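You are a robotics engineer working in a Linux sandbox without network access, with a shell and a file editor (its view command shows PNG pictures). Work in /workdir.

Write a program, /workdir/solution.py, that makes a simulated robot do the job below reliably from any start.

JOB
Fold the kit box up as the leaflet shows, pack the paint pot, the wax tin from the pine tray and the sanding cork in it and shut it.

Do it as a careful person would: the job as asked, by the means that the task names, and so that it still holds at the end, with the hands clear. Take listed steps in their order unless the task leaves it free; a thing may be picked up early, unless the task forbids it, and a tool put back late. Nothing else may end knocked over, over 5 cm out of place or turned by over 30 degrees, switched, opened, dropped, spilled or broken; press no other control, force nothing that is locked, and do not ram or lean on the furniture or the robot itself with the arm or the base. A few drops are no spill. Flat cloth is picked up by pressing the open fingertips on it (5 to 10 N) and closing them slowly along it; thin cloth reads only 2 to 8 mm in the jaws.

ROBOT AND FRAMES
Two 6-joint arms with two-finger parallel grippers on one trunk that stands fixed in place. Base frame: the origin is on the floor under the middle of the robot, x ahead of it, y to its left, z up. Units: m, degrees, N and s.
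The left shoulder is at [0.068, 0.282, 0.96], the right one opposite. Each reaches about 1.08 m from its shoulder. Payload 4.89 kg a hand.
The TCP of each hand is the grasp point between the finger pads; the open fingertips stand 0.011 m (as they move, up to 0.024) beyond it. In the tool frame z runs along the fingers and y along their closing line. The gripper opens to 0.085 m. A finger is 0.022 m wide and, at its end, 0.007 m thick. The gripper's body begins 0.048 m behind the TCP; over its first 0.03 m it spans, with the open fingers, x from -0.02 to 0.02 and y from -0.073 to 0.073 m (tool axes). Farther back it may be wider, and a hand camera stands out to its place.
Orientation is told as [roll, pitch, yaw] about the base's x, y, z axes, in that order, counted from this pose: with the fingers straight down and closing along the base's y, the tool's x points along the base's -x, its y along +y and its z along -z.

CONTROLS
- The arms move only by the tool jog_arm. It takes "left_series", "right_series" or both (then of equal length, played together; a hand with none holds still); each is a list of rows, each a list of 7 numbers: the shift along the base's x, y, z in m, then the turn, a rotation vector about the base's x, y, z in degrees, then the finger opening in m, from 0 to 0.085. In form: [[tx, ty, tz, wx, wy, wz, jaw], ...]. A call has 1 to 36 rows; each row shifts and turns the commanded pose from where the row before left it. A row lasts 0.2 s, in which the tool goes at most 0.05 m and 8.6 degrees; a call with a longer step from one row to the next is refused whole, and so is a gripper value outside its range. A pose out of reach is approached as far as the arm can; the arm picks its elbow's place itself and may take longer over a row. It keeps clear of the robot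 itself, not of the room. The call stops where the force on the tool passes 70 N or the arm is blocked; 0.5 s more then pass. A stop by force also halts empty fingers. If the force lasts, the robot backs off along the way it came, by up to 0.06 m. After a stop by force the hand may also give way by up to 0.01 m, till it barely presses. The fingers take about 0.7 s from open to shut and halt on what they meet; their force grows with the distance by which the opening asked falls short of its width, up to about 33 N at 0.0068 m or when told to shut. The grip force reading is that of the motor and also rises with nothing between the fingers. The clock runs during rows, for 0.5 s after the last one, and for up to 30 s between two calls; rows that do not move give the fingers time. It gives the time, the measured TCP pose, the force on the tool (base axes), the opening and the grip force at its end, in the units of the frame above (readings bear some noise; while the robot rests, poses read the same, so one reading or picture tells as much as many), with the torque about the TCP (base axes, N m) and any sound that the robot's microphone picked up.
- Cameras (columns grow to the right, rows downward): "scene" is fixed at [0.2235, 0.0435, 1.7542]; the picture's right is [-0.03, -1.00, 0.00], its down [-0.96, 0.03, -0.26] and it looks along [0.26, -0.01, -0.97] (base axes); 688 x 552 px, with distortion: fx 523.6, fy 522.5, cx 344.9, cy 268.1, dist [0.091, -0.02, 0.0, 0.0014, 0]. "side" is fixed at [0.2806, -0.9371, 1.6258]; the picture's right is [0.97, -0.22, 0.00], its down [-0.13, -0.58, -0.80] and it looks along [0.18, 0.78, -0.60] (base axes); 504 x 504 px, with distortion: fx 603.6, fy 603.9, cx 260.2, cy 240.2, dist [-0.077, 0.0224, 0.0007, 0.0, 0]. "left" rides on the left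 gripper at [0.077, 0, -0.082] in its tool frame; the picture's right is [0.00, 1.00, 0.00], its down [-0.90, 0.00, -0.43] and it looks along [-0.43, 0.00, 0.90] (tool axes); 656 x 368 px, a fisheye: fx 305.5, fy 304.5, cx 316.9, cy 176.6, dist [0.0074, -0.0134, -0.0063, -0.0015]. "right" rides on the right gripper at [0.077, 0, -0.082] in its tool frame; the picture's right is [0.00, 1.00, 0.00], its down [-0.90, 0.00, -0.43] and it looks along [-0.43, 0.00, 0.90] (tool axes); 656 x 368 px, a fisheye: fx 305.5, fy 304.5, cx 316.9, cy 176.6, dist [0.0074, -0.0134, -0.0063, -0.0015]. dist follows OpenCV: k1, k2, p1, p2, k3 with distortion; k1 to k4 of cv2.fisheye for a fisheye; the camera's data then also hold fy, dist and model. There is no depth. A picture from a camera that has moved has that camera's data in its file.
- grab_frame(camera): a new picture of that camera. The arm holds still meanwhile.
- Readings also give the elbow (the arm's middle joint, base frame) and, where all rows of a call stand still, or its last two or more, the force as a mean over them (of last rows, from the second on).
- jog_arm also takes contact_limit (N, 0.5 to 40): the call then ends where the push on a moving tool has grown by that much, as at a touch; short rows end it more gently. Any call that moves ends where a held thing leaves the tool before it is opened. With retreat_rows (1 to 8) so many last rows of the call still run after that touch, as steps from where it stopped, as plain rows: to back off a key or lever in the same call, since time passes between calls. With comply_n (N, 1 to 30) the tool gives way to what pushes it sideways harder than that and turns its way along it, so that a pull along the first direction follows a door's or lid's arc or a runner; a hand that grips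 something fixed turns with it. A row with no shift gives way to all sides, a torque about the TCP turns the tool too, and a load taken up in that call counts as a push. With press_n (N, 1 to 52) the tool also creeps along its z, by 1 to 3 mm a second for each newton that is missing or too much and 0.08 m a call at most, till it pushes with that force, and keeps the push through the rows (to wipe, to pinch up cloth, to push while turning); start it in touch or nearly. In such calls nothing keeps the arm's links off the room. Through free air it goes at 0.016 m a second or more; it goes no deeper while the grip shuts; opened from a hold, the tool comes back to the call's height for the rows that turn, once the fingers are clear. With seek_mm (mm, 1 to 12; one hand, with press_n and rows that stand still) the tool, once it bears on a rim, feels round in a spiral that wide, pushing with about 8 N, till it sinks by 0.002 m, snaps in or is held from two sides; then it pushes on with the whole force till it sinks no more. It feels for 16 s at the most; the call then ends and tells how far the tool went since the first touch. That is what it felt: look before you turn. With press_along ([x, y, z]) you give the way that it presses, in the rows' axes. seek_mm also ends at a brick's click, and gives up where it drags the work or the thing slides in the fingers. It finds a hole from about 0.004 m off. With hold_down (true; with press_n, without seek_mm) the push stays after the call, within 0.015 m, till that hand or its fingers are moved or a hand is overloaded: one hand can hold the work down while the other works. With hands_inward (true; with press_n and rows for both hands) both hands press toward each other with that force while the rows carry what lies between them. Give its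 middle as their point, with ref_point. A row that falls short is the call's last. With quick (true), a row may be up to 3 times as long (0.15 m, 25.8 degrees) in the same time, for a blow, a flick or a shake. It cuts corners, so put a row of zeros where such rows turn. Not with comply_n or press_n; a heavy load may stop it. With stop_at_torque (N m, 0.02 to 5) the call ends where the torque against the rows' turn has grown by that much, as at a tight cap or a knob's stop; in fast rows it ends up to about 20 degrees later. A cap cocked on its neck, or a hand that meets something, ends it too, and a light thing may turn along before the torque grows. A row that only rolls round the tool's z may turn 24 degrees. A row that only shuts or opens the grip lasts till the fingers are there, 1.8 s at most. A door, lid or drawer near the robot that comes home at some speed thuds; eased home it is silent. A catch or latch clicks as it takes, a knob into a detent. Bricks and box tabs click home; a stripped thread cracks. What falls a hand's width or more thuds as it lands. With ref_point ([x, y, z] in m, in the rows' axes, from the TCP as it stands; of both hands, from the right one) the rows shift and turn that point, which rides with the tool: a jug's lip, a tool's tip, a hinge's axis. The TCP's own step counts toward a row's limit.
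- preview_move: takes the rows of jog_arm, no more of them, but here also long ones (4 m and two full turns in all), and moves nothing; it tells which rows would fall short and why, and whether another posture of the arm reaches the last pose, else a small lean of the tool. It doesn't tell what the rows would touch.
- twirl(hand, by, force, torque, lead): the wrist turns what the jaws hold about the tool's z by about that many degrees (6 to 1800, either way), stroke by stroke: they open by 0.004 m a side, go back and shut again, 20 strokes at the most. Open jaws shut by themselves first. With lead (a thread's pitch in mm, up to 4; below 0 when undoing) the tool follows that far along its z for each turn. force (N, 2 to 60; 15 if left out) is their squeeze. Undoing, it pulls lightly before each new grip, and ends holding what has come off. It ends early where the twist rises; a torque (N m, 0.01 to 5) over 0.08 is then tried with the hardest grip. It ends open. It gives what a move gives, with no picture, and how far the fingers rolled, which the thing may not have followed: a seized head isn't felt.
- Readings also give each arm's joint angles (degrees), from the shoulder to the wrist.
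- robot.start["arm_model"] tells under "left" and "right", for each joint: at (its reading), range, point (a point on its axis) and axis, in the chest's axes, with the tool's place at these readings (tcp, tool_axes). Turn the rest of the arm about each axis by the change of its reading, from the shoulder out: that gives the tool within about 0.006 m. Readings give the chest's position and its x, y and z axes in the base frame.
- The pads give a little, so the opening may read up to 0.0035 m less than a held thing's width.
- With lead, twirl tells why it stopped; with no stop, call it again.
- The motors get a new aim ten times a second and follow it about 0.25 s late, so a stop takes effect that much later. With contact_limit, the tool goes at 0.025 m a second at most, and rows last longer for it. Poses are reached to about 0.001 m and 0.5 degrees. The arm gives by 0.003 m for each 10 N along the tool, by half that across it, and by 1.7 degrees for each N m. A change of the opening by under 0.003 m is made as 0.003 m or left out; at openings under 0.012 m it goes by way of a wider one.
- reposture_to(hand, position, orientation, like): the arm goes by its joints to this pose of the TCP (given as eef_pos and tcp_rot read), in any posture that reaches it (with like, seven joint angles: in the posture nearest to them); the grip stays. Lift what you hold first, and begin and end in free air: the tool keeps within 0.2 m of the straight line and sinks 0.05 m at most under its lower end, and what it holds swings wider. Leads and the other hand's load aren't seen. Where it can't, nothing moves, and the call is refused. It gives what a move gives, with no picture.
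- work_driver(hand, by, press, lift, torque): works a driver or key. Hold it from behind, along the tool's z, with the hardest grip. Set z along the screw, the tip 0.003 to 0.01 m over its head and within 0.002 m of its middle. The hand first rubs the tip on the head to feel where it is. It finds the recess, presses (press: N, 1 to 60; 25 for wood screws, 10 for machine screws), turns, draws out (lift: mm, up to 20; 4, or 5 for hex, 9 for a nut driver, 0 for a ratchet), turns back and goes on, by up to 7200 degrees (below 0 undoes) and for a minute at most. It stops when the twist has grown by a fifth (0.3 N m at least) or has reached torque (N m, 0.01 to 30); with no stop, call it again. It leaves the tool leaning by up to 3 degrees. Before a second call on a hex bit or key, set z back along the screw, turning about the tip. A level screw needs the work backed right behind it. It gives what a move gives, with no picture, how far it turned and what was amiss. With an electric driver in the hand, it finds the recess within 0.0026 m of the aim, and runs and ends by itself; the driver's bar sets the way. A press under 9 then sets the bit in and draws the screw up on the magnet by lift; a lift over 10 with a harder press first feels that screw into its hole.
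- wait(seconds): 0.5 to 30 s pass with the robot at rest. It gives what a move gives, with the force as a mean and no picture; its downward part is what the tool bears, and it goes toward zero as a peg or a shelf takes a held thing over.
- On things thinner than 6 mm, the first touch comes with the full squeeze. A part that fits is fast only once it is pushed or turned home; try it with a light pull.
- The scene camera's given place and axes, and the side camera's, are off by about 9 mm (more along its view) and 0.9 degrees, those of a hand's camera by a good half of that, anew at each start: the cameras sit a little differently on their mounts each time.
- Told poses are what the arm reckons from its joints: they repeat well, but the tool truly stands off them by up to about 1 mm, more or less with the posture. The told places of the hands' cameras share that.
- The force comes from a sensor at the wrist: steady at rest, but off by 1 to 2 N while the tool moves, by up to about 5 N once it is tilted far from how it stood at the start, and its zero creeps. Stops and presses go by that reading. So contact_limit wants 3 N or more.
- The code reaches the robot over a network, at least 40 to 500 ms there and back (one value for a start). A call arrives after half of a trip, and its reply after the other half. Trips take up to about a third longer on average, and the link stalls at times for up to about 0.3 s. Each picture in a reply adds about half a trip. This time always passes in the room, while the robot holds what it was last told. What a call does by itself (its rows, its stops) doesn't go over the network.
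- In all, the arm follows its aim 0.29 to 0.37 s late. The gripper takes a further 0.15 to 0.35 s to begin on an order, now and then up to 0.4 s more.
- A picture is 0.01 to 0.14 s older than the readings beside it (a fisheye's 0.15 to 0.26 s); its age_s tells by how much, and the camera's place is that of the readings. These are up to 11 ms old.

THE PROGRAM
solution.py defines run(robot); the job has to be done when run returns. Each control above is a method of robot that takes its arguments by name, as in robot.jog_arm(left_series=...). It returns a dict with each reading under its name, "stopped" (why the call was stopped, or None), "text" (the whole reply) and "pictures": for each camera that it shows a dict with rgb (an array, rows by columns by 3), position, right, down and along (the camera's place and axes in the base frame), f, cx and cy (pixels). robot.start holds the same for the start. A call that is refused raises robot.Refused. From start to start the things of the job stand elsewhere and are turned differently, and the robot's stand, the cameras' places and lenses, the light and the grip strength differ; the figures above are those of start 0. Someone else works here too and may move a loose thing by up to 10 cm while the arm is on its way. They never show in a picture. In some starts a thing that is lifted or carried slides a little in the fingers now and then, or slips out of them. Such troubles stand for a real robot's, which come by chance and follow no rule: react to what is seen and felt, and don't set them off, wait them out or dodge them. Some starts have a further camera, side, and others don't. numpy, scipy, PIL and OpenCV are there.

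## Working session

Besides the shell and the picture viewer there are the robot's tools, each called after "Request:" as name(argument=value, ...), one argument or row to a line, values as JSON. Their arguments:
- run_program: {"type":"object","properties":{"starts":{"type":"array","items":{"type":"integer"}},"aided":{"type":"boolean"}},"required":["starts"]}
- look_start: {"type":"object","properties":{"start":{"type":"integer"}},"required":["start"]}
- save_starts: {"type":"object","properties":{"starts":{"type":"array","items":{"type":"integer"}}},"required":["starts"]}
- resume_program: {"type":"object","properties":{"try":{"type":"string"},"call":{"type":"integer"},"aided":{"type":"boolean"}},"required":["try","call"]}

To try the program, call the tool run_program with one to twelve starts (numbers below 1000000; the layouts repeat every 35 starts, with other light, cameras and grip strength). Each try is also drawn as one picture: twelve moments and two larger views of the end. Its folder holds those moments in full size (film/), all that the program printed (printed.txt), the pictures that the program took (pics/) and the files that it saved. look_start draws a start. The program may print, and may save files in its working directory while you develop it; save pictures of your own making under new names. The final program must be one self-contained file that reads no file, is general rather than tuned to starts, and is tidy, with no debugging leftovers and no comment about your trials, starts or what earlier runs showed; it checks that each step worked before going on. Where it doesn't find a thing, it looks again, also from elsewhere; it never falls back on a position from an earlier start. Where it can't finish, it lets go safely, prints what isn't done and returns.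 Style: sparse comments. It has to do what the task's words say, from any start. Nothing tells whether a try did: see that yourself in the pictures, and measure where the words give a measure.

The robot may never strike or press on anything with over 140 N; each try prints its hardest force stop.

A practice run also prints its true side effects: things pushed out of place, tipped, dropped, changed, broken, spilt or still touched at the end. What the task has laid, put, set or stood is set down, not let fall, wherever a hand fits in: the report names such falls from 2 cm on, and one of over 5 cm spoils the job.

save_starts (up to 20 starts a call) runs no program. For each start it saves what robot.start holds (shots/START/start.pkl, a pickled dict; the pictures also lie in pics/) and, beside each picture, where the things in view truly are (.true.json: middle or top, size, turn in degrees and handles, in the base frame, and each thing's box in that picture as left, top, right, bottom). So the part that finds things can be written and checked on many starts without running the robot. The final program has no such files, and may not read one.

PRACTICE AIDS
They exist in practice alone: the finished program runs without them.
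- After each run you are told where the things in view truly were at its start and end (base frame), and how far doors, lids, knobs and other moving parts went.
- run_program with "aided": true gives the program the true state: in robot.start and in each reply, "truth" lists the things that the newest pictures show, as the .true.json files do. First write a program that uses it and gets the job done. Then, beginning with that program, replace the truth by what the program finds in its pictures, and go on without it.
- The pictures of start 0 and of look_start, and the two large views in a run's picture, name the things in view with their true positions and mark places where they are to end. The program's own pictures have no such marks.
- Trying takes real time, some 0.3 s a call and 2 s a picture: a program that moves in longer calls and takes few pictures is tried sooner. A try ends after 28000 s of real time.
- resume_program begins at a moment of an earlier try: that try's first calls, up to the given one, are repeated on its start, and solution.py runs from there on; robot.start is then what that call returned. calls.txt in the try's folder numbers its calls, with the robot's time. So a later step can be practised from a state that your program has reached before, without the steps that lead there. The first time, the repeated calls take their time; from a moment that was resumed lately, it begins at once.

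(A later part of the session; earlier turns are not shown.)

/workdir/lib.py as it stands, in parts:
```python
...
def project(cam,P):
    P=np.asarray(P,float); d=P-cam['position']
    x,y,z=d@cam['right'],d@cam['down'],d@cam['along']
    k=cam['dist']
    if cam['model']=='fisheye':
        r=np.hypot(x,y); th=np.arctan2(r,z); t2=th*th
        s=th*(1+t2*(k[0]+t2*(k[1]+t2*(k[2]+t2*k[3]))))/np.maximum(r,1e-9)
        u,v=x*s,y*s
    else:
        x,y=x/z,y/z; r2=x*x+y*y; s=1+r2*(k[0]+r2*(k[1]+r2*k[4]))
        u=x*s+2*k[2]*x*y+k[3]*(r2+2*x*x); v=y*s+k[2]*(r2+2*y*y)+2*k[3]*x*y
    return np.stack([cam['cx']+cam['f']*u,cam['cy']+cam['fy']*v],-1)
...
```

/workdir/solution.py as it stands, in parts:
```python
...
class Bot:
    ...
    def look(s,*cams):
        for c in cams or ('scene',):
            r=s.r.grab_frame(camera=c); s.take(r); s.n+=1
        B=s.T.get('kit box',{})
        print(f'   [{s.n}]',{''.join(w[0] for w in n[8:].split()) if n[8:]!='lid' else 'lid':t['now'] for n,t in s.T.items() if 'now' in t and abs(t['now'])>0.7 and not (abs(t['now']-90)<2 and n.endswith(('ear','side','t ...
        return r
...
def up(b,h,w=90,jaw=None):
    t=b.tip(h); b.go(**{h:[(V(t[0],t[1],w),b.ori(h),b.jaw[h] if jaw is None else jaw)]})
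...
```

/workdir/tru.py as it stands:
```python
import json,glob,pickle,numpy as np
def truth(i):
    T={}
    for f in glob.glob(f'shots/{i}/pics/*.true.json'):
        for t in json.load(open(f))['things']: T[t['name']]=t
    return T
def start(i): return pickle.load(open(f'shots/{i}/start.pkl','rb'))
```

View /workdir/a.png

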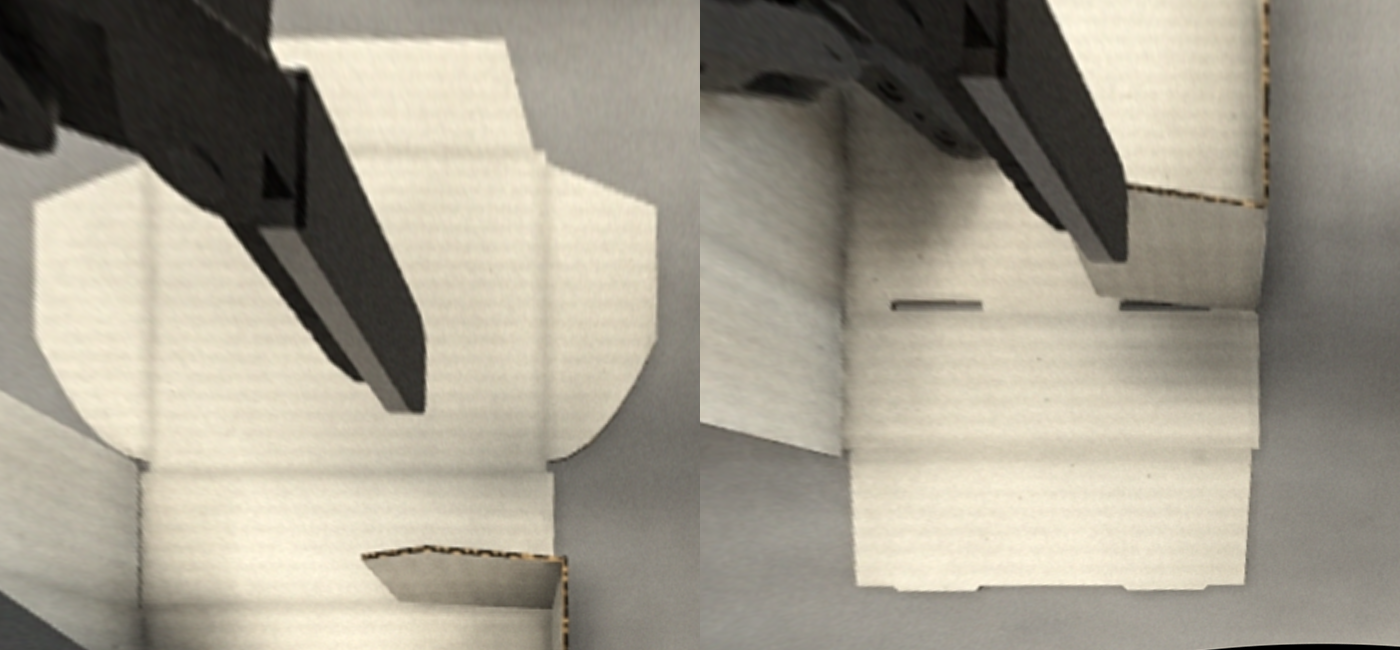

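```bash
cd /workdir
cat > p1.py <<'E'
"""Folds the kit box, packs it and shuts it.

Lengths are in mm and angles in degrees. The box frame lies on the table under the middle of the
box's floor: u points to the lid, v to the left, z up.
"""
import cv2
import numpy as np
from scipy.optimize import least_squares
from scipy.spatial.transform import Rotation

X, Y, Z = np.eye(3)
DOWN = np.diag([-1.0, 1.0, -1.0])
CARD = 1.6
TABLE = 740.0


class Trouble(Exception):
    pass


def V(*values):
    return np.array(values, float)


def sin(angle):
    return np.sin(np.radians(angle))


def cos(angle):
    return np.cos(np.radians(angle))


def wrap(angle, period=360):
    return (angle + period / 2) % period - period / 2


def heading(vector):
    return np.degrees(np.arctan2(vector[1], vector[0]))


def unit(vectors):
    return vectors / np.maximum(np.linalg.norm(vectors, axis=-1, keepdims=True), 1e-9)


def span(first, last, step):
    return np.linspace(first, last, int(np.ceil(abs(last - first) / step)) + 1)


def turn(rotvec):
    return cv2.Rodrigues(np.radians(np.array(rotvec, float)))[0]


def flat_turn(angle):
    return turn(Z * angle)[:2, :2]


# ---------------------------------------------------------------- the box's cutting pattern

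class Panel:
    """A convex piece of the blank; 'cut' lists the outline's edges that are free."""

    def __init__(self, parent, hinge, out, outline, cut):
        self.parent, self.hinge = parent, V(*hinge, CARD / 2)
        self.axis = np.cross(V(*out, 0), Z)
        self.outline = np.array(outline, float)
        along = unit(np.roll(self.outline, -1, 0) - self.outline)
        normals = np.c_[along[:, 1], -along[:, 0]]
        self.normals = normals * np.sign((self.outline[0] - self.outline.mean(0)) @ normals[0])
        self.offsets = (self.normals * self.outline).sum(1)
        points, outward = [], []
        for i in cut:
            a, b = self.outline[i], self.outline[(i + 1) % len(outline)]
            count = max(1, int(np.linalg.norm(b - a) / 4))
            for share in (np.arange(count) + 0.5) / count:
                points.append([*(a + (b - a) * share), CARD / 2])
                outward.append([*self.normals[i], 0])
        self.points, self.outward = np.reshape(points, (-1, 3)), np.reshape(outward, (-1, 3))


def cutting_pattern():
    def strip(parent, u0, u1, v0, v1, cut=(1, 3)):
        return Panel(parent, (u0, 0), (np.sign(u1), 0), [(u0, -v0), (u0, v0), (u1, v1), (u1, -v1)], cut)

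    panels = {
        'floor': strip(None, -69.5, 69.5, 83.5, 83.5, ()),
        'front wall': strip('floor', -69.5, -122.5, 83.5, 83.5),
        'wall top': strip('front wall', -122.5, -127.3, 81, 81),
        'inner wall': strip('wall top', -127.3, -180.3, 81, 78.5, (1, 2, 3)),
        'back wall': strip('floor', 69.5, 122.6, 83.5, 83.5),
        'lid': strip('back wall', 122.6, 254.7, 80, 80, ()),
        'flap': strip('lid', 254.7, 300, 75, 64, (1, 2, 3)),
    }
    wing = [(249, 80), (126.5, 80), (129.5, 91), (138, 103), (155, 115), (179, 126), (232, 126)]
    ear = [(67.3, 85.5), (67.3, 135.5), (106, 135.5), (126.5, 125), (126.5, 85.5)]
    for s in (1, -1):
        panels['side', s] = Panel('floor', (0, s * 83.5), (0, s),
                                  [(-67.3, s * 83.5), (67.3, s * 83.5), (67.3, s * 136.5), (-67.3, s * 136.5)], (2,))
        panels['wing', s] = Panel('lid', (0, s * 80), (0, s), [(u, s * v) for u, v in wing], range(1, 7))
        for e in (1, -1):
            panels['ear', s, e] = Panel(('side', s), (e * 67.3, 0), (e, 0), [(e * u, s * v) for u, v in ear], (1, 2, 3))
    return panels


PANELS = cutting_pattern()


def family(name):
    return [name] + [n for child, panel in PANELS.items() if panel.parent == name for n in family(child)]


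class Box:
    """Where the box stands and how far each crease is bent."""

    def __init__(self, origin, yaw, bends=()):
        self.origin, self.yaw = np.array(origin, float), float(yaw)
        self.bends = {**dict.fromkeys(PANELS, 0.0), **dict(bends)}

    @property
    def axes(self):
        return turn(Z * self.yaw)

    def but(self, bends=(), shift=(0, 0, 0), yaw=0):
        return Box(self.origin + shift, self.yaw + yaw, {**self.bends, **dict(bends)})

    def local(self, point):
        return (point - self.origin) @ self.axes

    def placed(self):
        poses = {None: (self.axes, self.origin)}
        for name, panel in PANELS.items():
            R, t = poses[panel.parent]
            bend = turn(panel.axis * self.bends[name])
            poses[name] = R @ bend, t + R @ (panel.hinge - bend @ panel.hinge)
        return poses

    def rim(self, names=PANELS):
        """Points along the cut edges, their outward directions and their panels' normals."""
        poses = self.placed()
        parts = [(PANELS[n].points @ poses[n][0].T + poses[n][1], PANELS[n].outward @ poses[n][0].T,
                  np.tile(poses[n][0][:, 2], (len(PANELS[n].points), 1))) for n in names]
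        return [np.vstack(column) for column in zip(*parts)]

    def hides(self, points, eye):
        hidden = np.zeros(len(points), bool)
        poses = self.placed()
        for name, panel in PANELS.items():
            R, t = poses[name]
            a, b = (points - t) @ R - Z * CARD / 2, (eye - t) @ R - Z * CARD / 2
            crosses = (a[:, 2] * b[2] < 0) & (np.abs(a[:, 2]) > 1.2)
            hit = a[:, :2] + (b - a)[:, :2] * (a[:, 2] / np.where(crosses, a[:, 2] - b[2], 1))[:, None]
            hidden |= crosses & (hit @ panel.normals.T < panel.offsets + 1.5).all(1)
        return hidden


# ---------------------------------------------------------------- pictures

def sample(image, pixels, fill=0):
    flat = np.ascontiguousarray(pixels, np.float32).reshape(-1, 2)
    grid = np.zeros((len(flat) // 1024 + 1, 1024, 2), np.float32)
    grid.reshape(-1, 2)[:len(flat)] = flat
    values = cv2.remap(image, grid, None, cv2.INTER_LINEAR, borderValue=fill)
    return values.reshape(-1, *image.shape[2:])[:len(flat)].reshape(pixels.shape[:-1] + image.shape[2:])


def disc(radius):
    return cv2.getStructuringElement(cv2.MORPH_ELLIPSE, (2 * radius + 1,) * 2)


class View:
    """One picture; 'mount' corrects the camera's told place (shift and turn in its own axes)."""

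    def __init__(self, camera, picture, mount=np.zeros(6)):
        self.camera, self.lens, self.mount = camera, picture, mount
        self.rgb = np.ascontiguousarray(picture['rgb'], np.uint8)
        self.told = 1000 * V(*picture['position']), np.array([picture[k] for k in ('right', 'down', 'along')], float).T
        self.fisheye = picture.get('model') == 'fisheye'
        smooth = cv2.GaussianBlur(self.rgb.astype(np.float32), (0, 0), 0.6)
        self.grey = np.log(smooth.mean(2) + 20)
        self.blue = np.log(smooth[..., 2] + 20)
        bright = smooth.max(2)
        dark = (bright < 0.36 * np.median(bright[bright > 12])).astype(np.uint8)
        blocked = cv2.dilate(cv2.morphologyEx(dark, cv2.MORPH_OPEN, disc(4)), disc(6 if self.fisheye else 2))
        blocked[:4] = blocked[-4:] = blocked[:, :4] = blocked[:, -4:] = 1
        self.clear = 1 - blocked.astype(np.float32)

    def pose(self):
        eye, axes = self.told
        return eye + axes @ self.mount[:3], axes @ turn(self.mount[3:])

    def project(self, points):
        eye, axes = self.pose()
        x, y, z = np.moveaxis((points - eye) @ axes, -1, 0)
        lens = self.lens
        k = list(lens.get('dist', ())) + [0] * 5
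        if self.fisheye:
            r = np.maximum(np.hypot(x, y), 1e-9)
            t = np.minimum(np.arctan2(r, z), 1.45)
            scale = t * (1 + t**2 * (k[0] + t**2 * (k[1] + t**2 * (k[2] + t**2 * k[3])))) / r
            a, b = x * scale, y * scale
        else:
            x, y = x / np.maximum(z, 1), y / np.maximum(z, 1)
            r2 = np.minimum(x * x + y * y, 1.2)
            scale = 1 + r2 * (k[0] + r2 * (k[1] + r2 * k[4]))
            a = x * scale + 2 * k[2] * x * y + k[3] * (r2 + 2 * x * x)
            b = y * scale + k[2] * (r2 + 2 * y * y) + 2 * k[3] * x * y
        return np.stack([lens['cx'] + lens['f'] * a, lens['cy'] + lens.get('fy', lens['f']) * b], -1)

    def cover(self, corners):
        """Marks the convex body with these corners as blocking the view."""
        cv2.fillConvexPoly(self.clear, cv2.convexHull(self.project(corners).round().astype(np.int32)), 0)

    def from_above(self, xs, ys, z):
        """The picture laid on a level plane: colours and visibility, indexed [x, y]."""
        pixels = self.project(np.stack(np.broadcast_arrays(xs[:, None], ys[None, :], z), -1))
        return sample(self.rgb, pixels).astype(np.float32), sample(self.clear, pixels) > 0.5


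class Edges:
    """The box's cut edges as one view should show them.

    Card that lies flat is a bright step against the table; the cut face of a raised panel is a
    dark line, and a bare outline where it faces away.
    """

    def __init__(self, view, box, names=PANELS):
        self.view, self.names = view, names
        points, outward, normals = box.rim(names)
        eye = view.pose()[0]
        sight = unit(eye - points)
        self.flat = (normals[:, 2] > 0.995) & (points[:, 2] < box.origin[2] + 4)
        self.face = ~self.flat & ((sight * outward).sum(1) > 0.3)
        side = np.sign((sight * normals).sum(1)) * ~self.face
        self.lift = side[:, None] * CARD / 2
        self.pixels = self.project(box)
        along = view.project(points + np.cross(normals, outward)) - view.project(points)
        across = unit(np.c_[along[:, 1], -along[:, 0]])
        spread = ((view.project(points + outward) - view.project(points)) * across).sum(1)
        self.across = across * np.where(spread < 0, -1, 1)[:, None]
        thick = ((view.project(points + normals * CARD) - view.project(points)) * across).sum(1)
        self.half = np.where(self.face, np.abs(thick) / 2 + 1.6, 1.4)
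        self.scale = np.linalg.norm(eye - points, axis=1) / view.lens['f']
        self.seen = ((sample(view.clear, self.pixels) > 0.9) & ~box.hides(points, eye)
                     & (np.linalg.norm(along, axis=1) * self.scale > 0.3) & (points[:, 2] > box.origin[2] - 3))

    def project(self, box):
        points, _, normals = box.rim(self.names)
        return self.view.project(points + normals * self.lift)

    def strength(self, offsets):
        """How well the picture shows each edge point, at these pixel offsets across the edge."""
        at = self.pixels[:, None] + self.across[:, None] * offsets[None, :, None]
        gap = (self.across * self.half[:, None])[:, None]
        step = sample(self.view.grey, at - gap) - sample(self.view.grey, at + gap)
        line = np.minimum(sample(self.view.blue, at - gap), sample(self.view.blue, at + gap)) - sample(self.view.blue, at)
        value = np.where(self.flat[:, None], step, np.where(self.face[:, None], line, 0.6 * np.abs(step)))
        return value * (sample(self.view.clear, at) > 0.9) * self.seen[:, None]

    def votes(self, slack=1.0):
        """Per visible point: 1 where the edge is there, down to 0 where it is not."""
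        return np.clip(self.strength(V(-slack, 0, slack)).max(1) / 0.14 - 0.2, 0, 1)[self.seen]

    def match(self, reach):
        """The pixel of the best edge within reach (mm) of each point, and how far to trust it."""
        limit = np.clip(reach / self.scale, 1.5, 30)
        offsets = np.arange(-np.ceil(limit.max()) - 1, np.ceil(limit.max()) + 1.1, 0.5)
        value = self.strength(offsets)
        inner = value[:, 1:-1]
        peaks = (inner >= value[:, :-2]) & (inner > value[:, 2:]) & (np.abs(offsets[1:-1]) <= limit[:, None])
        nearness = np.exp(-0.5 * (offsets[1:-1] / limit[:, None])**2)
        merit = np.where(peaks, np.minimum(inner, 0.2 + 0.2 * inner) * nearness, 0)
        best, rows = merit.argmax(1), np.arange(len(value))
        a, b, c = (value[rows, best + k] for k in range(3))
        offset = offsets[best + 1] + 0.25 * (a - c) / np.minimum(a - 2 * b + c, -1e-6)
        trust = np.clip(merit.max(1) / 0.12 - 0.3, 0, 1) * np.where(self.flat | self.face, 1, 0.5)
        return self.pixels + self.across * offset[:, None], trust


def agreement(views, box, names=PANELS, slack=1.0):
    """The share of the visible edges that the pictures confirm, and how many points were visible."""
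    votes = np.concatenate([Edges(view, box, names).votes(slack) for view in views])
    return votes.sum() / max(len(votes), 1), len(votes)


def fit(views, box, reaches, bends=(), cameras=(), names=PANELS, still=False):
    """Adjusts the box's place, the named bends and the named cameras' mounts to the edges seen."""
    first = {camera: next(view.mount for view in views if view.camera == camera) for camera in cameras}
    give = np.r_[[0.01 if still else 15] * 2, 0.01 if still else 4, [15] * len(bends), [5, 5, 5, 0.6, 0.6, 0.6] * len(cameras)]

    def applied(x):
        for view in views:
            if view.camera in first:
                i = 3 + len(bends) + 6 * cameras.index(view.camera)
                view.mount = first[view.camera] + x[i:i + 6]
        return box.but({name: box.bends[name] + d for name, d in zip(bends, x[3:])}, V(x[0], x[1], 0), x[2])

    x = np.zeros(len(give))
    for reach in reaches:
        edges = [Edges(view, applied(x), names) for view in views]
        found = [e.match(reach) for e in edges]
        soft = max(0.5, reach / 4)

        def misfit(x):
            now = applied(x)
            gaps = [((e.project(now) - goal) * e.across).sum(1) * e.scale * trust for e, (goal, trust) in zip(edges, found)]
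            return np.concatenate(gaps + [x / give])

        x = least_squares(misfit, x, loss='cauchy', f_scale=soft, x_scale=give, max_nfev=12).x
    return applied(x)


def scan_bend(views, box, name, angles, also=lambda angle: {}):
    """The angle of one crease that the pictures support best, and the share of its edges confirmed."""
    results = []
    for angle in angles:
        trial = box.but({name: angle, **also(angle)})
        share, count = agreement(views, trial, family(name))
        results.append((share * count / (count + 12), angle, share))
    return max(results)[1:]


def search(view, box, xs, ys, yaws, slack):
    """Tries the box at every given place; returns the best few, by how many edges run the right way there."""
    dx, dy = (cv2.Sobel(view.grey, cv2.CV_32F, *order, scale=1 / 8) for order in ((1, 0), (0, 1)))
    size, way = np.hypot(dx, dy), np.degrees(np.arctan2(dy, dx))
    points, outward, normals = box.but(shift=-box.origin * (1, 1, 0), yaw=-box.yaw).rim()
    keep = np.flatnonzero(~box.hides(box.rim()[0], view.pose()[0]))[::4]
    points, along = points[keep], np.cross(normals, outward)[keep]
    radius = int(np.ceil(slack * view.lens['f'] / np.linalg.norm(view.pose()[0] - box.origin)))
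    maps = np.array([cv2.GaussianBlur(cv2.dilate(np.clip(size / 0.03 - 0.5, 0, 1) * view.clear * (np.abs(wrap(way - 15 * i, 180)) < 14),
                                                 disc(radius)), (0, 0), radius / 2) for i in range(12)])
    maps = np.where(view.clear > 0, maps, 0.3)
    places = np.stack(np.broadcast_arrays(xs[:, None], ys[None, :], 0.0), -1).reshape(-1, 1, 3)
    best = []
    for yaw in yaws:
        R = turn(Z * yaw)
        middle = box.origin * (1, 1, 0) + points @ R.T
        run = view.project(middle + along @ R.T) - view.project(middle)
        bins = np.round((heading(run.T) + 90) / 15).astype(int) % 12
        at = np.clip(view.project(places + points @ R.T).round().astype(int), 0, V(*view.grey.shape[::-1]).astype(int) - 1)
        scores = maps[bins, at[..., 1], at[..., 0]].mean(1)
        best.append((scores.max(), yaw, places[scores.argmax(), 0]))
    best.sort(key=lambda entry: -entry[0])
    return [Box(place + Z * box.origin[2], yaw, box.bends) for _, yaw, place in best[:6]]
E
cat > /tmp/t1.py <<'E'
import sys,time; sys.path.insert(0,'/workdir')
from p1 import *; from tru import *
for i in range(35):
    t0=time.time(); s=start(i); T=truth(i)['kit box']
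    v=View('scene',s['pictures']['scene'])
    c=search(v,Box((480,190,740),0),span(300,680,12),span(-30,450,12),np.arange(0,360,5),10)
    r=[]
    for b in c[:4]:
        b=fit([v],b,(14,7,4)); r.append((agreement([v],b,slack=1.5),b))
    a,b=max(r,key=lambda x:x[0][0])
    print(i,np.round(b.origin[:2]-1000*np.array(T['centre'][:2]),1),round(wrap(b.yaw-T['yaw']-90),1),np.round(a,2),[round(x[0][0],2) for x in r],round(time.time()-t0,1))
E
python3 /tmp/t1.py
```

```text
0 [1.7 8.8] -0.0 [  0.95 413.  ] [np.float32(0.95), np.float32(0.95), np.float32(0.95), np.float32(0.43)] 0.9
1 [1.5 4.2] -0.9 [  0.96 413.  ] [np.float32(0.96), np.float32(0.96), np.float32(0.47), np.float32(0.52)] 0.8
2 [-12.8   3.5] 0.2 [  0.81 413.  ] [np.float32(0.81), np.float32(0.81), np.float32(0.47), np.float32(0.42)] 0.8
3 [-4.2  5.6] -0.2 [  0.86 391.  ] [np.float32(0.86), np.float32(0.86), np.float32(0.46), np.float32(0.86)] 0.8
4 [15.9  9.1] -1.0 [  0.83 413.  ] [np.float32(0.83), np.float32(0.83), np.float32(0.41), np.float32(0.41)] 0.9
5 [ 7.7 24.2] 0.7 [  0.96 413.  ] [np.float32(0.96), np.float32(0.96), np.float32(0.52), np.float32(0.52)] 0.8
6 [ -5.5 -10.3] 0.2 [  0.96 413.  ] [np.float32(0.96), np.float32(0.96), np.float32(0.52), np.float32(0.96)] 0.8
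7 [ -9.2 -25.4] 0.7 [  0.9 402. ] [np.float32(0.9), np.float32(0.9), np.float32(0.9), np.float32(0.54)] 0.8
8 [-11.8   5.5] 0.1 [  0.97 413.  ] [np.float32(0.97), np.float32(0.97), np.float32(0.97), np.float32(0.42)] 0.8
9 [-10.3   9. ] -0.4 [  0.96 413.  ] [np.float32(0.96), np.float32(0.96), np.float32(0.5), np.float32(0.55)] 0.8
10 [  6.3 -19.5] -0.7 [  0.96 413.  ] [np.float32(0.96), np.float32(0.96), np.float32(0.59), np.float32(0.59)] 0.8
11 [21.   2.6] -0.1 [  0.96 413.  ] [np.float32(0.96), np.float32(0.96), np.float32(0.5), np.float32(0.5)] 0.8
12 [3.2 4.9] -0.5 [  0.92 413.  ] [np.float32(0.92), np.float32(0.92), np.float32(0.52), np.float32(0.92)] 0.9
13 [-13.1  10.4] 0.2 [  0.92 413.  ] [np.float32(0.92), np.float32(0.92), np.float32(0.62), np.float32(0.62)] 0.8
14 [-8.8 -6.1] -0.7 [  0.94 413.  ] [np.float32(0.94), np.float32(0.94), np.float32(0.94), np.float32(0.49)] 0.8
15 [  1.5 -17.1] -0.3 [  0.68 393.  ] [np.float32(0.68), np.float32(0.68), np.float32(0.64), np.float32(0.44)] 0.8
16 [ -8.1 -13.9] -0.7 [  0.93 413.  ] [np.float32(0.93), np.float32(0.93), np.float32(0.48), np.float32(0.47)] 0.8
17 [-27.4   6.3] 0.2 [  0.94 403.  ] [np.float32(0.94), np.float32(0.94), np.float32(0.94), np.float32(0.48)] 0.8
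18 [15.6 -1.3] -0.6 [  0.94 413.  ] [np.float32(0.94), np.float32(0.94), np.float32(0.94), np.float32(0.47)] 0.8
19 [-24.8  -0.3] -0.6 [  0.93 413.  ] [np.float32(0.93), np.float32(0.93), np.float32(0.93), np.float32(0.54)] 0.8
20 [ 7.7 13.1] -0.2 [  0.97 413.  ] [np.float32(0.97), np.float32(0.97), np.float32(0.63), np.float32(0.5)] 0.8
21 [2.7 1.6] -0.9 [  0.85 401.  ] [np.float32(0.85), np.float32(0.85), np.float32(0.5), np.float32(0.52)] 0.8
22 [  3.4 -15.4] 0.8 [  0.99 413.  ] [np.float32(0.99), np.float32(0.99), np.float32(0.49), np.float32(0.99)] 0.9
23 [19.4  2.8] 1.2 [  0.95 413.  ] [np.float32(0.95), np.float32(0.95), np.float32(0.54), np.float32(0.95)] 0.8
24 [ 1.7 -8.7] 1.2 [  0.66 413.  ] [np.float32(0.66), np.float32(0.6), np.float32(0.56), np.float32(0.45)] 0.9
25 [ -2.5 -17.3] -0.6 [  0.94 413.  ] [np.float32(0.94), np.float32(0.94), np.float32(0.94), np.float32(0.52)] 0.8
26 [5.2 3.8] -0.9 [  0.98 413.  ] [np.float32(0.98), np.float32(0.98), np.float32(0.98), np.float32(0.44)] 0.9
27 [-0.  -0.3] 0.4 [  0.97 398.  ] [np.float32(0.97), np.float32(0.97), np.float32(0.97), np.float32(0.52)] 0.8
28 [ 1.2 -6.7] 0.0 [  0.97 413.  ] [np.float32(0.97), np.float32(0.97), np.float32(0.55), np.float32(0.97)] 0.8
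29 [1.7 2.9] -0.6 [  0.96 403.  ] [np.float32(0.96), np.float32(0.96), np.float32(0.96), np.float32(0.52)] 0.8
30 [-7.  -4.7] -0.1 [  0.98 413.  ] [np.float32(0.98), np.float32(0.98), np.float32(0.52), np.float32(0.98)] 0.8
31 [ 6.9 -7.9] -0.5 [  0.81 413.  ] [np.float32(0.8), np.float32(0.81), np.float32(0.77), np.float32(0.55)] 0.9
32 [-5.4 -8.3] 0.4 [  0.95 413.  ] [np.float32(0.95), np.float32(0.95), np.float32(0.51), np.float32(0.95)] 0.8
33 [-14.7  13.2] -0.1 [  0.92 413.  ] [np.float32(0.92), np.float32(0.92), np.float32(0.92), np.float32(0.46)] 0.9
34 [  8.9 -22.6] -0.2 [  0.96 413.  ] [np.float32(0.95), np.float32(0.96), np.float32(0.55), np.float32(0.95)] 0.8
```

```bash
cd /workdir; cat >> p1.py <<'E'


def find_box(view, box, xs, ys, yaws, slack):
    fits = [fit([view], trial, (1.4 * slack, 0.7 * slack, 0.4 * slack)) for trial in search(view, box, xs, ys, yaws, slack)[:4]]
    return max(fits, key=lambda trial: agreement([view], trial, slack=1.5)[0])


# ---------------------------------------------------------------- the table and the tray

def chroma(rgb):
    logs = np.log(rgb + 10)
    return np.stack([logs[..., 0] - logs[..., 2], logs[..., 1] - (logs[..., 0] + logs[..., 2]) / 2], -1)


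def find_front_edge(view, table):
    """The x of the table's front edge: the last long line across the picture before the things."""
    xs, ys = span(140, 350, 1), span(-120, 540, 4)
    rgb, seen = view.from_above(xs, ys, table)
    logs = cv2.blur(np.log(rgb + 20), (5, 1))
    step = np.abs(logs[4:] - logs[:-4]).max(2)
    usable = seen[4:] | seen[:-4]
    lines = (np.clip(step / 0.05 - 0.4, 0, 1) * usable).sum(1) / np.maximum(usable.sum(1), 40)
    strong = np.flatnonzero(lines > 0.62)
    if not len(strong):
        return None
    near = np.arange(max(strong[-1] - 6, 0), strong[-1] + 1)
    return xs[2 + near[np.median(step[near], axis=1).argmax()]]


def find_tray(view, table):
    """The tray's four corners."""
    xs, ys = span(180, 720, 2), span(-340, 300, 2)
    rgb, seen = view.from_above(xs, ys, table + 10)
    tint = chroma(rgb)[..., 0]
    wood = ((tint - np.median(tint[seen]) > 0.3) & seen).astype(np.uint8)
    wood = cv2.morphologyEx(cv2.morphologyEx(wood, cv2.MORPH_OPEN, disc(1)), cv2.MORPH_CLOSE, disc(4))
    outlines = cv2.findContours(wood, cv2.RETR_EXTERNAL, cv2.CHAIN_APPROX_SIMPLE)[0]
    rects = [cv2.minAreaRect(outline) for outline in outlines]
    rects = [rect for rect in rects if 80 < 2 * min(rect[1]) < 130 and 200 < 2 * max(rect[1]) < 280]
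    if not rects:
        return None
    return V(xs[0], ys[0]) + 2 * cv2.boxPoints(max(rects, key=lambda rect: rect[1][0] * rect[1][1]))[:, ::-1]


def outside(polygon, points):
    """Roughly how far points lie outside a convex polygon (below zero within it)."""
    along = unit(np.roll(polygon, -1, 0) - polygon)
    normals = np.c_[along[:, 1], -along[:, 0]]
    normals *= np.sign((polygon[0] - polygon.mean(0)) @ normals[0])
    return (points @ normals.T - (normals * polygon).sum(1)).max(-1)
E
cat > /tmp/t2.py <<'E'
import sys,time,pickle; sys.path.insert(0,'/workdir')
from p1 import *; from tru import *
out={}
for i in range(35):
    s=start(i); TT=truth(i); T=TT['kit box']
    v=View('scene',s['pictures']['scene'])
    b=find_box(v,Box((480,190,740),0),span(300,680,12),span(-30,450,12),np.arange(0,360,5),10)
    tb=Box((1000*T['centre'][0],1000*T['centre'][1],740),T['yaw']+90)
    eye,axes=v.pose(); v.mount=np.r_[(tb.origin-b.origin)@axes,0,0,0]
    fit([v],tb,(10,5,3),cameras=('scene',),still=True)
    f=find_front_edge(v,740); tr=find_tray(v,740); t=TT['pine tray']
    c=1000*np.array(t['centre'][:2]); cor=c+np.array([(-50,-120),(50,-120),(50,120),(-50,120)])@flat_turn(t['yaw']).T
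    out[i]=(tb,f,cor)
    print(i,'front',f,'box',tb.origin[:2],round(wrap(tb.yaw)),'trayL',round(cor[:,1].max()),'at x',round(cor[cor[:,1].argmax(),0]),None if tr is None else (np.round(tr.mean(0)-c).tolist(),round(tr[:,1].max()-cor[:,1].max())),'gap',round(outside(cor,tb.rim()[0][:,:2]).min()))
pickle.dump(out,open('/tmp/lay.pkl','wb'))
E
python3 /tmp/t2.py
```

```text
0 front 241.0 box [409. 163.] 5 trayL 39 at x 351 ([0.0, 0.0], -1) gap -15
1 front 191.0 box [366. 197.] 8 trayL -38 at x 418 ([2.0, 1.0], -1) gap 80
2 front 164.0 box [457. 196.] 127 trayL -118 at x 578 ([-0.0, 4.0], 3) gap 129Traceback (most recent call last):
  File "/tmp/t2.py", line 11, in <module>
    f=find_front_edge(v,740); tr=find_tray(v,740); t=TT['pine tray']
                                                     ~~^^^^^^^^^^^^^
KeyError: 'pine tray'
```

```bash
cd /workdir; python3 - <<'E'
from tru import *
for i in range(35):
    T=truth(i)
    if 'pine tray' not in T: print(i,[k for k in T if not k.startswith('kit box')])
E
sed -i "s/t=TT\['pine tray'\]/t=next((x for k,x in TT.items() if 'tray' in k),None) or dict(centre=list(tr.mean(0)\/1000),yaw=heading(max(tr[1]-tr[0],tr[2]-tr[1],key=np.linalg.norm))+90)/" /tmp/t2.py; python3 /tmp/t2.py
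```

```text
3 ['paint pot', 'wax tin', 'sanding cork']
4 ['paint pot', 'wax tin', 'sanding cork', 'yellow t-shirt']
6 ['paint pot', 'wax tin', 'sanding cork']
7 ['paint pot', 'wax tin', 'sanding cork']
9 ['paint pot', 'wax tin', 'sanding cork']
13 ['paint pot', 'wax tin', 'sanding cork']
16 ['paint pot', 'wax tin', 'sanding cork']
18 ['paint pot', 'wax tin', 'sanding cork']
25 ['paint pot', 'wax tin', 'sanding cork', 'box leaflet']
27 ['paint pot', 'wax tin', 'sanding cork']
31 ['paint pot', 'wax tin', 'sanding cork', 'yellow t-shirt']
0 front 241.0 box [409. 163.] 5 trayL 39 at x 351 ([0.0, 0.0], -1) gap -15
1 front 191.0 box [366. 197.] 8 trayL -38 at x 418 ([2.0, 1.0], -1) gap 80
2 front 164.0 box [457. 196.] 127 trayL -118 at x 578 ([-0.0, 4.0], 3) gap 129
3 front 239.0 box [510. 127.] 47 trayL -79 at x 327 ([0.0, 0.0], -1) gap 42
4 front 240.0 box [503. 168.] 13 trayL 14 at x 449 ([0.0, 0.0], 0) gap 2
5 front 292.0 box [472. 185.] -18 trayL -14 at x 508 ([-1.0, 1.0], -2) gap 31
6 front 241.0 box [531. 136.] -19 trayL 5 at x 316 ([0.0, 0.0], -2) gap 29
7 front 189.0 box [443. 192.] 29 trayL -27 at x 440 ([0.0, 0.0], 0) gap 54
8 front 191.0 box [460. 213.] -60 trayL -11 at x 280 ([-1.0, 2.0], 0) gap 56
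9 front 240.0 box [531. 190.] 83 trayL 48 at x 349 ([0.0, 0.0], -1) gap -1
10 front 190.0 box [445. 217.] 33 trayL 47 at x 397 ([-3.0, 2.0], 1) gap 4
11 front 192.0 box [396. 184.] -33 trayL 2 at x 318 ([1.0, -0.0], -2) gap 50
12 front 191.0 box [437. 197.] 22 trayL 6 at x 365 ([-0.0, 0.0], -1) gap 21
13 front 241.0 box [451.  90.] 38 trayL -45 at x 300 ([0.0, 0.0], -1) gap -24
14 front 292.0 box [540. 322.] 67 trayL 94 at x 496 ([-2.0, 17.0], 0) gap 34
15 front 241.0 box [510. 248.] 1 trayL 51 at x 433 ([-2.0, 1.0], 1) gap 48
16 front 239.0 box [522. 166.] 99 trayL -85 at x 505 ([0.0, 0.0], -1) gap 63
17 front 241.0 box [491. 162.] 28 trayL -40 at x 564 ([-0.0, 0.0], -1) gap 52
18 front 191.0 box [385. 144.] 100 trayL -16 at x 277 ([0.0, 0.0], -1) gap 3
19 front 241.0 box [409. 291.] 45 trayL -60 at x 296 ([-0.0, -0.0], -3) gap 172
20 front 240.0 box [472. 131.] 81 trayL -58 at x 328 ([-0.0, 1.0], 1) gap 25
21 front 240.0 box [480.  79.] 33 trayL -51 at x 344 ([-1.0, 1.0], -2) gap -33
22 front 241.0 box [478. 219.] 10 trayL -15 at x 318 ([1.0, 1.0], -1) gap 104
23 front 190.0 box [446. 189.] 142 trayL 49 at x 288 ([-3.0, 3.0], 2) gap 2
24 front 191.0 box [463. 162.] 33 trayL -30 at x 457 ([-3.0, 2.0], 1) gap 23
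25 front 192.0 box [474. 264.] 120 trayL 114 at x 329 ([0.0, 0.0], -1) gap 53
26 front 191.0 box [441. 158.] 75 trayL 1 at x 309 ([1.0, 2.0], 2) gap 9
27 front 191.0 box [487. 224.] -11 trayL -62 at x 440 ([0.0, 0.0], -1) gap 111
28 front 241.0 box [407. 132.] -29 trayL -9 at x 344 ([-0.0, 1.0], -2) gap 12
29 front 191.0 box [446. 186.] 0 trayL -2 at x 343 ([0.0, 1.0], 0) gap 47
30 front 292.0 box [524. 286.] 39 trayL 21 at x 417 ([2.0, 1.0], 1) gap 92
31 front 191.0 box [441. 162.] 10 trayL -37 at x 491 ([0.0, 0.0], -2) gap 60
32 front 291.0 box [564. 189.] 103 trayL -52 at x 557 ([-2.0, 5.0], 4) gap 48
33 front 240.0 box [529. 162.] -36 trayL -30 at x 510 ([2.0, 1.0], 1) gap 23
34 front 292.0 box [461. 175.] 14 trayL -30 at x 560 ([2.0, -1.0], -1) gap 80
```

```bash
cd /workdir; grep -n "" runs/012_start29/printed.txt | cut -c1-190 | sed -n '1,22p;58,100p'; echo; cut -c1-200 runs/015_start29/printed.txt | head -24; cut -c1-200 runs/016_start29/printed.txt | head -14
```

```text
1:[5] 9.4  l tip [ -0.4 152.2  -0.1] err [-0.4 -0.3  5.9] F [-0.6 -0.7  2.5] jaw 0.0 stopped in row 5 (left hand): the force on the tool changed by as much as was asked; the c 
2:  edge [ -0.1 147.4  -0.1] [-0.8  8.3  1.7]
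3:  edge [ -0.  147.3   0.3] [ 0.6 12.5 -0.3]
4:[8] 13.9 pry l tip [  0.2 144.9  16.6] err [0.2 3.4 1. ] F [0.5 9.9 0.4] jaw 0.0  
5:[9] 15.6 pry l tip [  0.3 133.5  36.2] err [0.3 2.4 2.8] F [-1.1  8.9  5.6] jaw 0.0  
6:[10] 17.5 pry l tip [  0.2 110.3  50.8] err [0.2 0.8 3.4] F [-0.2  4.1  6.7] jaw 0.0  
7:   [11] {'ls': 73.3} [1. 0. 1.] -90.0 0
8:   [13] {'ls': 35.1} [1. 0. 1.] -90.0 0
9:[14] 22.6 lifted l tip [  0.9 126.1  31.5] err [0.9 0.2 0.1] F [0.2 1.5 0.5] jaw 0.0  
10:[16] 33.7 fold l tip [ 1.4 62.2 25.3] err [1.4 0.3 0.9] F [-0.8  2.9  3.7] jaw 0.0  
11:   [17] {'lbe': -13.5, 'ls': 144.3, 'lfe': -13.5} [1. 1. 1.] -90.0 0
12:   [19] {'ls': 85.3} [1. 1. 1.] -90.0 0
13:[20] 38.0  r tip [ -0.1 -27.  100.4] err [-1.4 -1.9 -9.6] F [-0.6 -0.9 -0.3] jaw 0.0  
14:[25] 46.7  r tip [  -0.4 -152.1    0. ] err [-0.4  0.4  6. ] F [-0.2 -0.5  0.1] jaw 0.0 stopped in row 5 (right hand): the force on the tool changed by as much as was asked; the  
15:  edge [  -0.1 -146.9   -0.3] [ 0.5 -2.5  1.7]
16:[27] 49.5  r tip [   0.  -146.9   -0.2] err [ 0.  -4.1  0.5] F [ -0.2 -12.    3.8] jaw 0.0  
17:  edge [   0.  -146.9   -0.2] [ -0.2 -12.1   3.7]
18:[28] 51.0 pry r tip [   0.2 -144.7   14.3] err [ 0.2 -4.3 -0.5] F [ 1.9 -9.6  0.5] jaw 0.0  
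19:[29] 52.6 pry r tip [   0.2 -133.8   34.6] err [ 0.1 -3.6  2.2] F [  1.4 -10.8   6.7] jaw 0.0  
20:[30] 55.3 pry r tip [   0.  -109.5   46. ] err [ 0.  -0.6 -0.1] F [-0.7 -1.5 -0.6] jaw 0.0  
21:   [31] {'ls': 85.2, 'rs': 73.5} [2. 1. 1.] -90.0 0
22:   [33] {'ls': 85.2, 'rs': 36.9} [2. 1. 1.] -90.0 0
58:  edge [-189.2   -9.9   -0.1] [-1.2  0.3  1.5]
59:  edge [-186.    -9.7    0. ] [-1.3 -0.1  1.5]
60:  edge [-184.    -9.5   -0.1] [-4.3 -0.1  2.4]
61:  edge [-183.5  -10.     0.1] [-11.1  -0.2   3.4]
62:  edge [-183.   -10.     0.1] [-9.9 -0.2  2.9]
63:[101] 218.6  r tip [-182.3   -9.7    0. ] err [-4.2  0.3  0.7] F [-14.1  -2.3   4. ] jaw 0.0  
64:[102] 220.1 pry r tip [-179.4  -10.    15.3] err [-3.7  0.  -0.3] F [-11.9  -1.6   2.2] jaw 0.0  
65:[103] 221.7 pry r tip [-168.5   -9.9   35. ] err [-3.5  0.1  1.1] F [-11.6  -1.8   7.3] jaw 0.0  
66:[104] 223.7 pry r tip [-137.4  -10.    49.4] err [ 0.3  0.  -0.1] F [-1.5 -0.4  0.9] jaw 0.0  
67:   [105] {'lbe': 89.8, 'rbe': 90.0, 'ls': 79.5, 'rs': 78.5, 'lfe': 87.2, 'fw': 7.0, 'rfe': 88.7, 'wt': 12.2, 'iw': 62.1} [9. 3. 1.] -89.0 0
68:   [107] {'lbe': 89.8, 'rbe': 90.0, 'ls': 79.5, 'rs': 78.5, 'lfe': 87.2, 'rfe': 88.7, 'iw': 29.0} [9. 3. 1.] -89.0 0
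69:du 8.690696721573829
70:[108] 228.0 front r tip [-163.6   -9.7   29. ] err [-0.1  0.3 -0.7] F [-1.8 -0.7  0.6] jaw 0.0  
71:   [109] {'lbe': 89.8, 'rbe': 90.0, 'ls': 79.5, 'rs': 78.5, 'lfe': 87.2, 'rfe': 88.7, 'wt': 5.1, 'iw': 44.1} [9. 3. 1.] -89.0 0
72:[110] 230.2 front r tip [-131.3   -9.6   68.9] err [ 0.1  0.3 -0.4] F [-1.3  0.3 -0.3] jaw 0.0  
73:   [111] {'lbe': 89.8, 'rbe': 90.0, 'ls': 79.5, 'rs': 78.5, 'lfe': 87.2, 'fw': 20.2, 'rfe': 88.7, 'wt': 9.8, 'iw': 55.0} [9. 3. 1.] -89.0 0
74:[112] 232.5 front r tip [-87.8  -9.9  88.5] err [-0.   0.  -0.5] F [-1.2  0.5  0.7] jaw 0.0  
75:   [113] {'lbe': 89.8, 'rbe': 90.0, 'ls': 79.5, 'rs': 78.5, 'lfe': 87.2, 'fw': 49.3, 'rfe': 88.7, 'wt': 10.3, 'iw': 57.1} [9. 3. 1.] -89.0 0
76:[114] 234.7 front r tip [-43.1  -9.7  85.3] err [-0.6  0.3 -0.2] F [-1.   0.6  1. ] jaw 0.0  
77:   [115] {'lbe': 89.8, 'rbe': 90.0, 'ls': 79.5, 'rs': 78.5, 'lfe': 87.2, 'fw': 78.1, 'rfe': 88.7, 'wt': 10.5, 'iw': 57.7} [9. 3. 1.] -89.0 0
78:   [117] {'lbe': 89.8, 'rbe': 90.0, 'ls': 79.5, 'rs': 78.5, 'lfe': 87.2, 'fw': 39.7, 'rfe': 88.7, 'wt': 1.0, 'iw': 29.9} [9. 3. 1.] -89.0 0
79:[119] 246.6 roll1 r tip [-69.4 -29.1  61.1] err [-0.1  0.9  0.3] F [0.2 0.5 2.5] jaw 85.2  
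80:   [120] {'lbe': 89.8, 'rbe': 90.0, 'ls': 80.4, 'rs': 79.8, 'lfe': 92.5, 'fw': 89.5, 'rfe': 94.1, 'wt': 10.7, 'iw': 65.0} [9. 3. 1.] -89.0 0
81:[121] 251.0 roll2 r tip [-42.3 -29.3  30.3] err [0.9 0.7 1.6] F [ 0.4 -0.9  1.7] jaw 38.4 stopped in row 14 (right hand): the held thing left the tool; the commanded pose is now th 
82:   [125] {'lbe': 89.8, 'rbe': 90.0, 'ls': 85.0, 'rs': 85.0, 'lfe': 90.2, 'fw': 89.9, 'rfe': 89.9, 'wt': 14.0, 'iw': 112.6} [9. 3. 1.] -89.0 0
83:Traceback (most recent call last):
84:  File "<frozen runpy>", line 203, in _run_module_as_main
85:  File "<frozen runpy>", line 88, in _run_code
88:  File "solution.py", line 216, in run
89:    front(b,'right')
90:    ~~~~~^^^^^^^^^^^
91:  File "solution.py", line 160, in front
92:    b.go(**{h:way},step=5,say='roll2'); b.look(h)
93:    ~~~~^^^^^^^^^^^^^^^^^^^^^^^^^^^^^^
94:  File "solution.py", line 73, in go
95:    s.look('side','scene','left','right'); raise RuntimeError(r['stopped'])
96:                                           ^^^^^^^^^^^^^^^^^^^^^^^^^^^^^^^^
97:RuntimeError: stopped in row 14 (right hand): the held thing left the tool; the commanded pose is now the measured one

[1] 253.0  r tip [-52.4 -29.6  26. ] err [2.7 0.3 6.5] F [ 4.1 -1.9 12. ] jaw 18.0  
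[2] 254.8 roll4 r tip [-57.4 -30.3  22.6] err [ 0.7 -0.3  0.6] F [2.1 0.1 1. ] jaw 7.9 stopped in row 4 (right hand): the held thing left the tool; the comma 
   [3] {'iw': 123.2, 'wt': 53.5, 'rfe': 89.9, 'fw': 90.3, 'lbe': 89.8, 'ls': 88.1, 'rs': 88.1, 'rbe': 90.0, 'lfe': 89.9} [9. 3. 1.] -89.0 0
[5] 259.4 over l tip [-58.   39.1  64.5] err [ 0.2 -0.8 -0.5] F [0.1 0.3 0. ] jaw 0.0  
   [6] {'iw': 124.4, 'wt': 51.1, 'rfe': 89.9, 'fw': 90.3, 'lbe': 89.8, 'ls': 88.2, 'rs': 88.2, 'rbe': 90.0, 'lfe': 89.9} [9. 2. 1.] -90.0 0
[7] 261.7 down l tip [-56.7  39.4  58.7] err [ 1.3 -0.5  5.7] F [-0.2 -1.5 18.6] jaw 0.0  
   [8] {'iw': 103.6, 'wt': 73.9, 'rfe': 89.6, 'fw': 89.9, 'lbe': 89.8, 'ls': 88.8, 'rs': 88.8, 'rbe': 90.0, 'lfe': 89.6} [9. 2. 1.] -90.0 0
[9] 263.2 down l tip [-56.5  39.4  58.6] err [ 1.5 -0.5  8.6] F [-1.6 -1.9 27.1] jaw 0.0  
   [10] {'iw': 103.8, 'wt': 73.7, 'rfe': 89.8, 'fw': 90.1, 'lbe': 89.8, 'ls': 88.8, 'rs': 88.8, 'rbe': 90.0, 'lfe': 89.8} [9. 2. 1.] -90.0 0
[11] 264.8 down l tip [-56.2  39.4  58.5] err [ 1.8 -0.5 11.5] F [-3.6 -2.2 36.6] jaw 0.0  
   [12] {'iw': 104.3, 'wt': 73.2, 'rfe': 90.3, 'fw': 90.5, 'lbe': 89.8, 'ls': 88.8, 'rs': 88.8, 'rbe': 90.0, 'lfe': 90.2} [9. 2. 1.] -90.0 0
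[13] 266.3 down l tip [-55.8  39.2  58.2] err [ 2.2 -0.6 14.2] F [-5.7 -2.5 45.7] jaw 0.0  
   [14] {'iw': 104.3, 'wt': 73.1, 'rfe': 90.3, 'fw': 90.5, 'lbe': 89.8, 'ls': 88.8, 'rs': 88.8, 'rbe': 90.0, 'lfe': 90.3} [9. 2. 1.] -90.0 0
   [16] {'iw': 108.5, 'wt': 68.5, 'rfe': 89.6, 'fw': 89.7, 'lbe': 89.8, 'ls': 88.7, 'rs': 88.7, 'rbe': 90.0, 'lfe': 89.6} [9. 2. 1.] -90.0 0
   [18] {'iw': 94.1, 'wt': 51.7, 'rfe': 89.5, 'fw': 87.8, 'lbe': 89.7, 'ls': 88.5, 'rs': 88.5, 'rbe': 89.9, 'lfe': 89.5} [-1.  2.  1.] -90.0 0
   [20] {'iw': 73.3, 'wt': 38.6, 'rfe': 88.3, 'fw': 51.7, 'lbe': 89.4, 'ls': 86.1, 'rs': 85.7, 'rbe': 89.6, 'lfe': 87.2} [5. 1. 1.] -90.0 0
   [24] {'iw': 73.3, 'wt': 38.6, 'rfe': 88.3, 'fw': 51.7, 'lbe': 89.4, 'ls': 86.1, 'rs': 85.7, 'rbe': 89.6, 'lfe': 87.2} [5. 1. 1.] -90.0 0
[1] 263.3 pinch r tip [-57.9 -30.1  22.1] err [ 0.2 -0.2  0.1] F [-0.9  0.9 -0.1] jaw 6.5  
   [2] {'rfe': 89.6, 'wt': 76.2, 'iw': 104.2, 'fw': 90.0, 'lfe': 89.6, 'rs': 88.8, 'ls': 88.8, 'rbe': 89.9, 'lbe': 89.8} [9. 2. 1.] -90.0 0
[3] 265.7 pinch r tip [-58.  -29.8  22.4] err [0.1 0.1 0.4] F [-0.7 -1.4 -0.7] jaw 6.5  
   [4] {'rfe': 89.6, 'wt': 78.4, 'iw': 102.0, 'fw': 89.9, 'lfe': 89.6, 'rs': 88.9, 'ls': 88.9, 'rbe': 89.9, 'lbe': 89.8} [9. 3. 1.] -90.0 0
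[5] 267.5 down l tip [-56.3  39.7  58.2] err [ 1.7 -0.3 10.2] F [ 0.6 -7.4 31.7] jaw 0.0  
   [6] {'rfe': 89.6, 'wt': 79.4, 'iw': 101.0, 'fw': 89.9, 'lfe': 89.6, 'rs': 88.9, 'ls': 88.9, 'rbe': 89.9, 'lbe': 89.8} [9. 3. 1.] -90.0 0
[7] 270.2 lower r tip [-57.9 -29.3  22.1] err [ 0.2  0.5 10.1] F [-4.4 -2.  20.9] jaw 6.5  
   [8] {'rfe': 89.6, 'wt': 82.6, 'iw': 97.9, 'fw': 89.9, 'lfe': 89.6, 'rs': 89.0, 'ls': 89.0, 'rbe': 89.9, 'lbe': 89.8} [9. 3. 1.] -90.0 0
[9] 272.8  r tip [-57.7 -30.5  11.8] err [ 0.3 -0.6 -0.2] F [-0.2  0.   0. ] jaw 15.1  ['heard: click, click']
   [10] {'rfe': 89.6, 'wt': 91.6, 'iw': 88.9, 'fw': 89.6, 'lfe': 89.6, 'rs': 89.3, 'ls': 89.3, 'rbe': 89.9, 'lbe': 89.7} [9. 3. 1.] -90.0 0
   [12] {'rfe': 89.6, 'wt': 90.2, 'iw': 89.0, 'fw': 89.5, 'lfe': 89.6, 'rs': 89.3, 'ls': 89.3, 'rbe': 89.9, 'lbe': 89.7} [7. 4. 1.] -90.0 0
   [14] {'rfe': 89.6, 'wt': 90.2, 'iw': 89.0, 'fw': 89.5, 'lfe': 89.6, 'rs': 89.3, 'ls': 89.3, 'rbe': 89.9, 'lbe': 89.7} [7. 4. 1.] -90.0 0
   [18] {'rfe': 89.6, 'wt': 90.2, 'iw': 89.0, 'fw': 89.5, 'lfe': 89.6, 'rs': 89.3, 'ls': 89.3, 'rbe': 89.9, 'lbe': 89.7} [7. 4. 1.] -90.0 0
```

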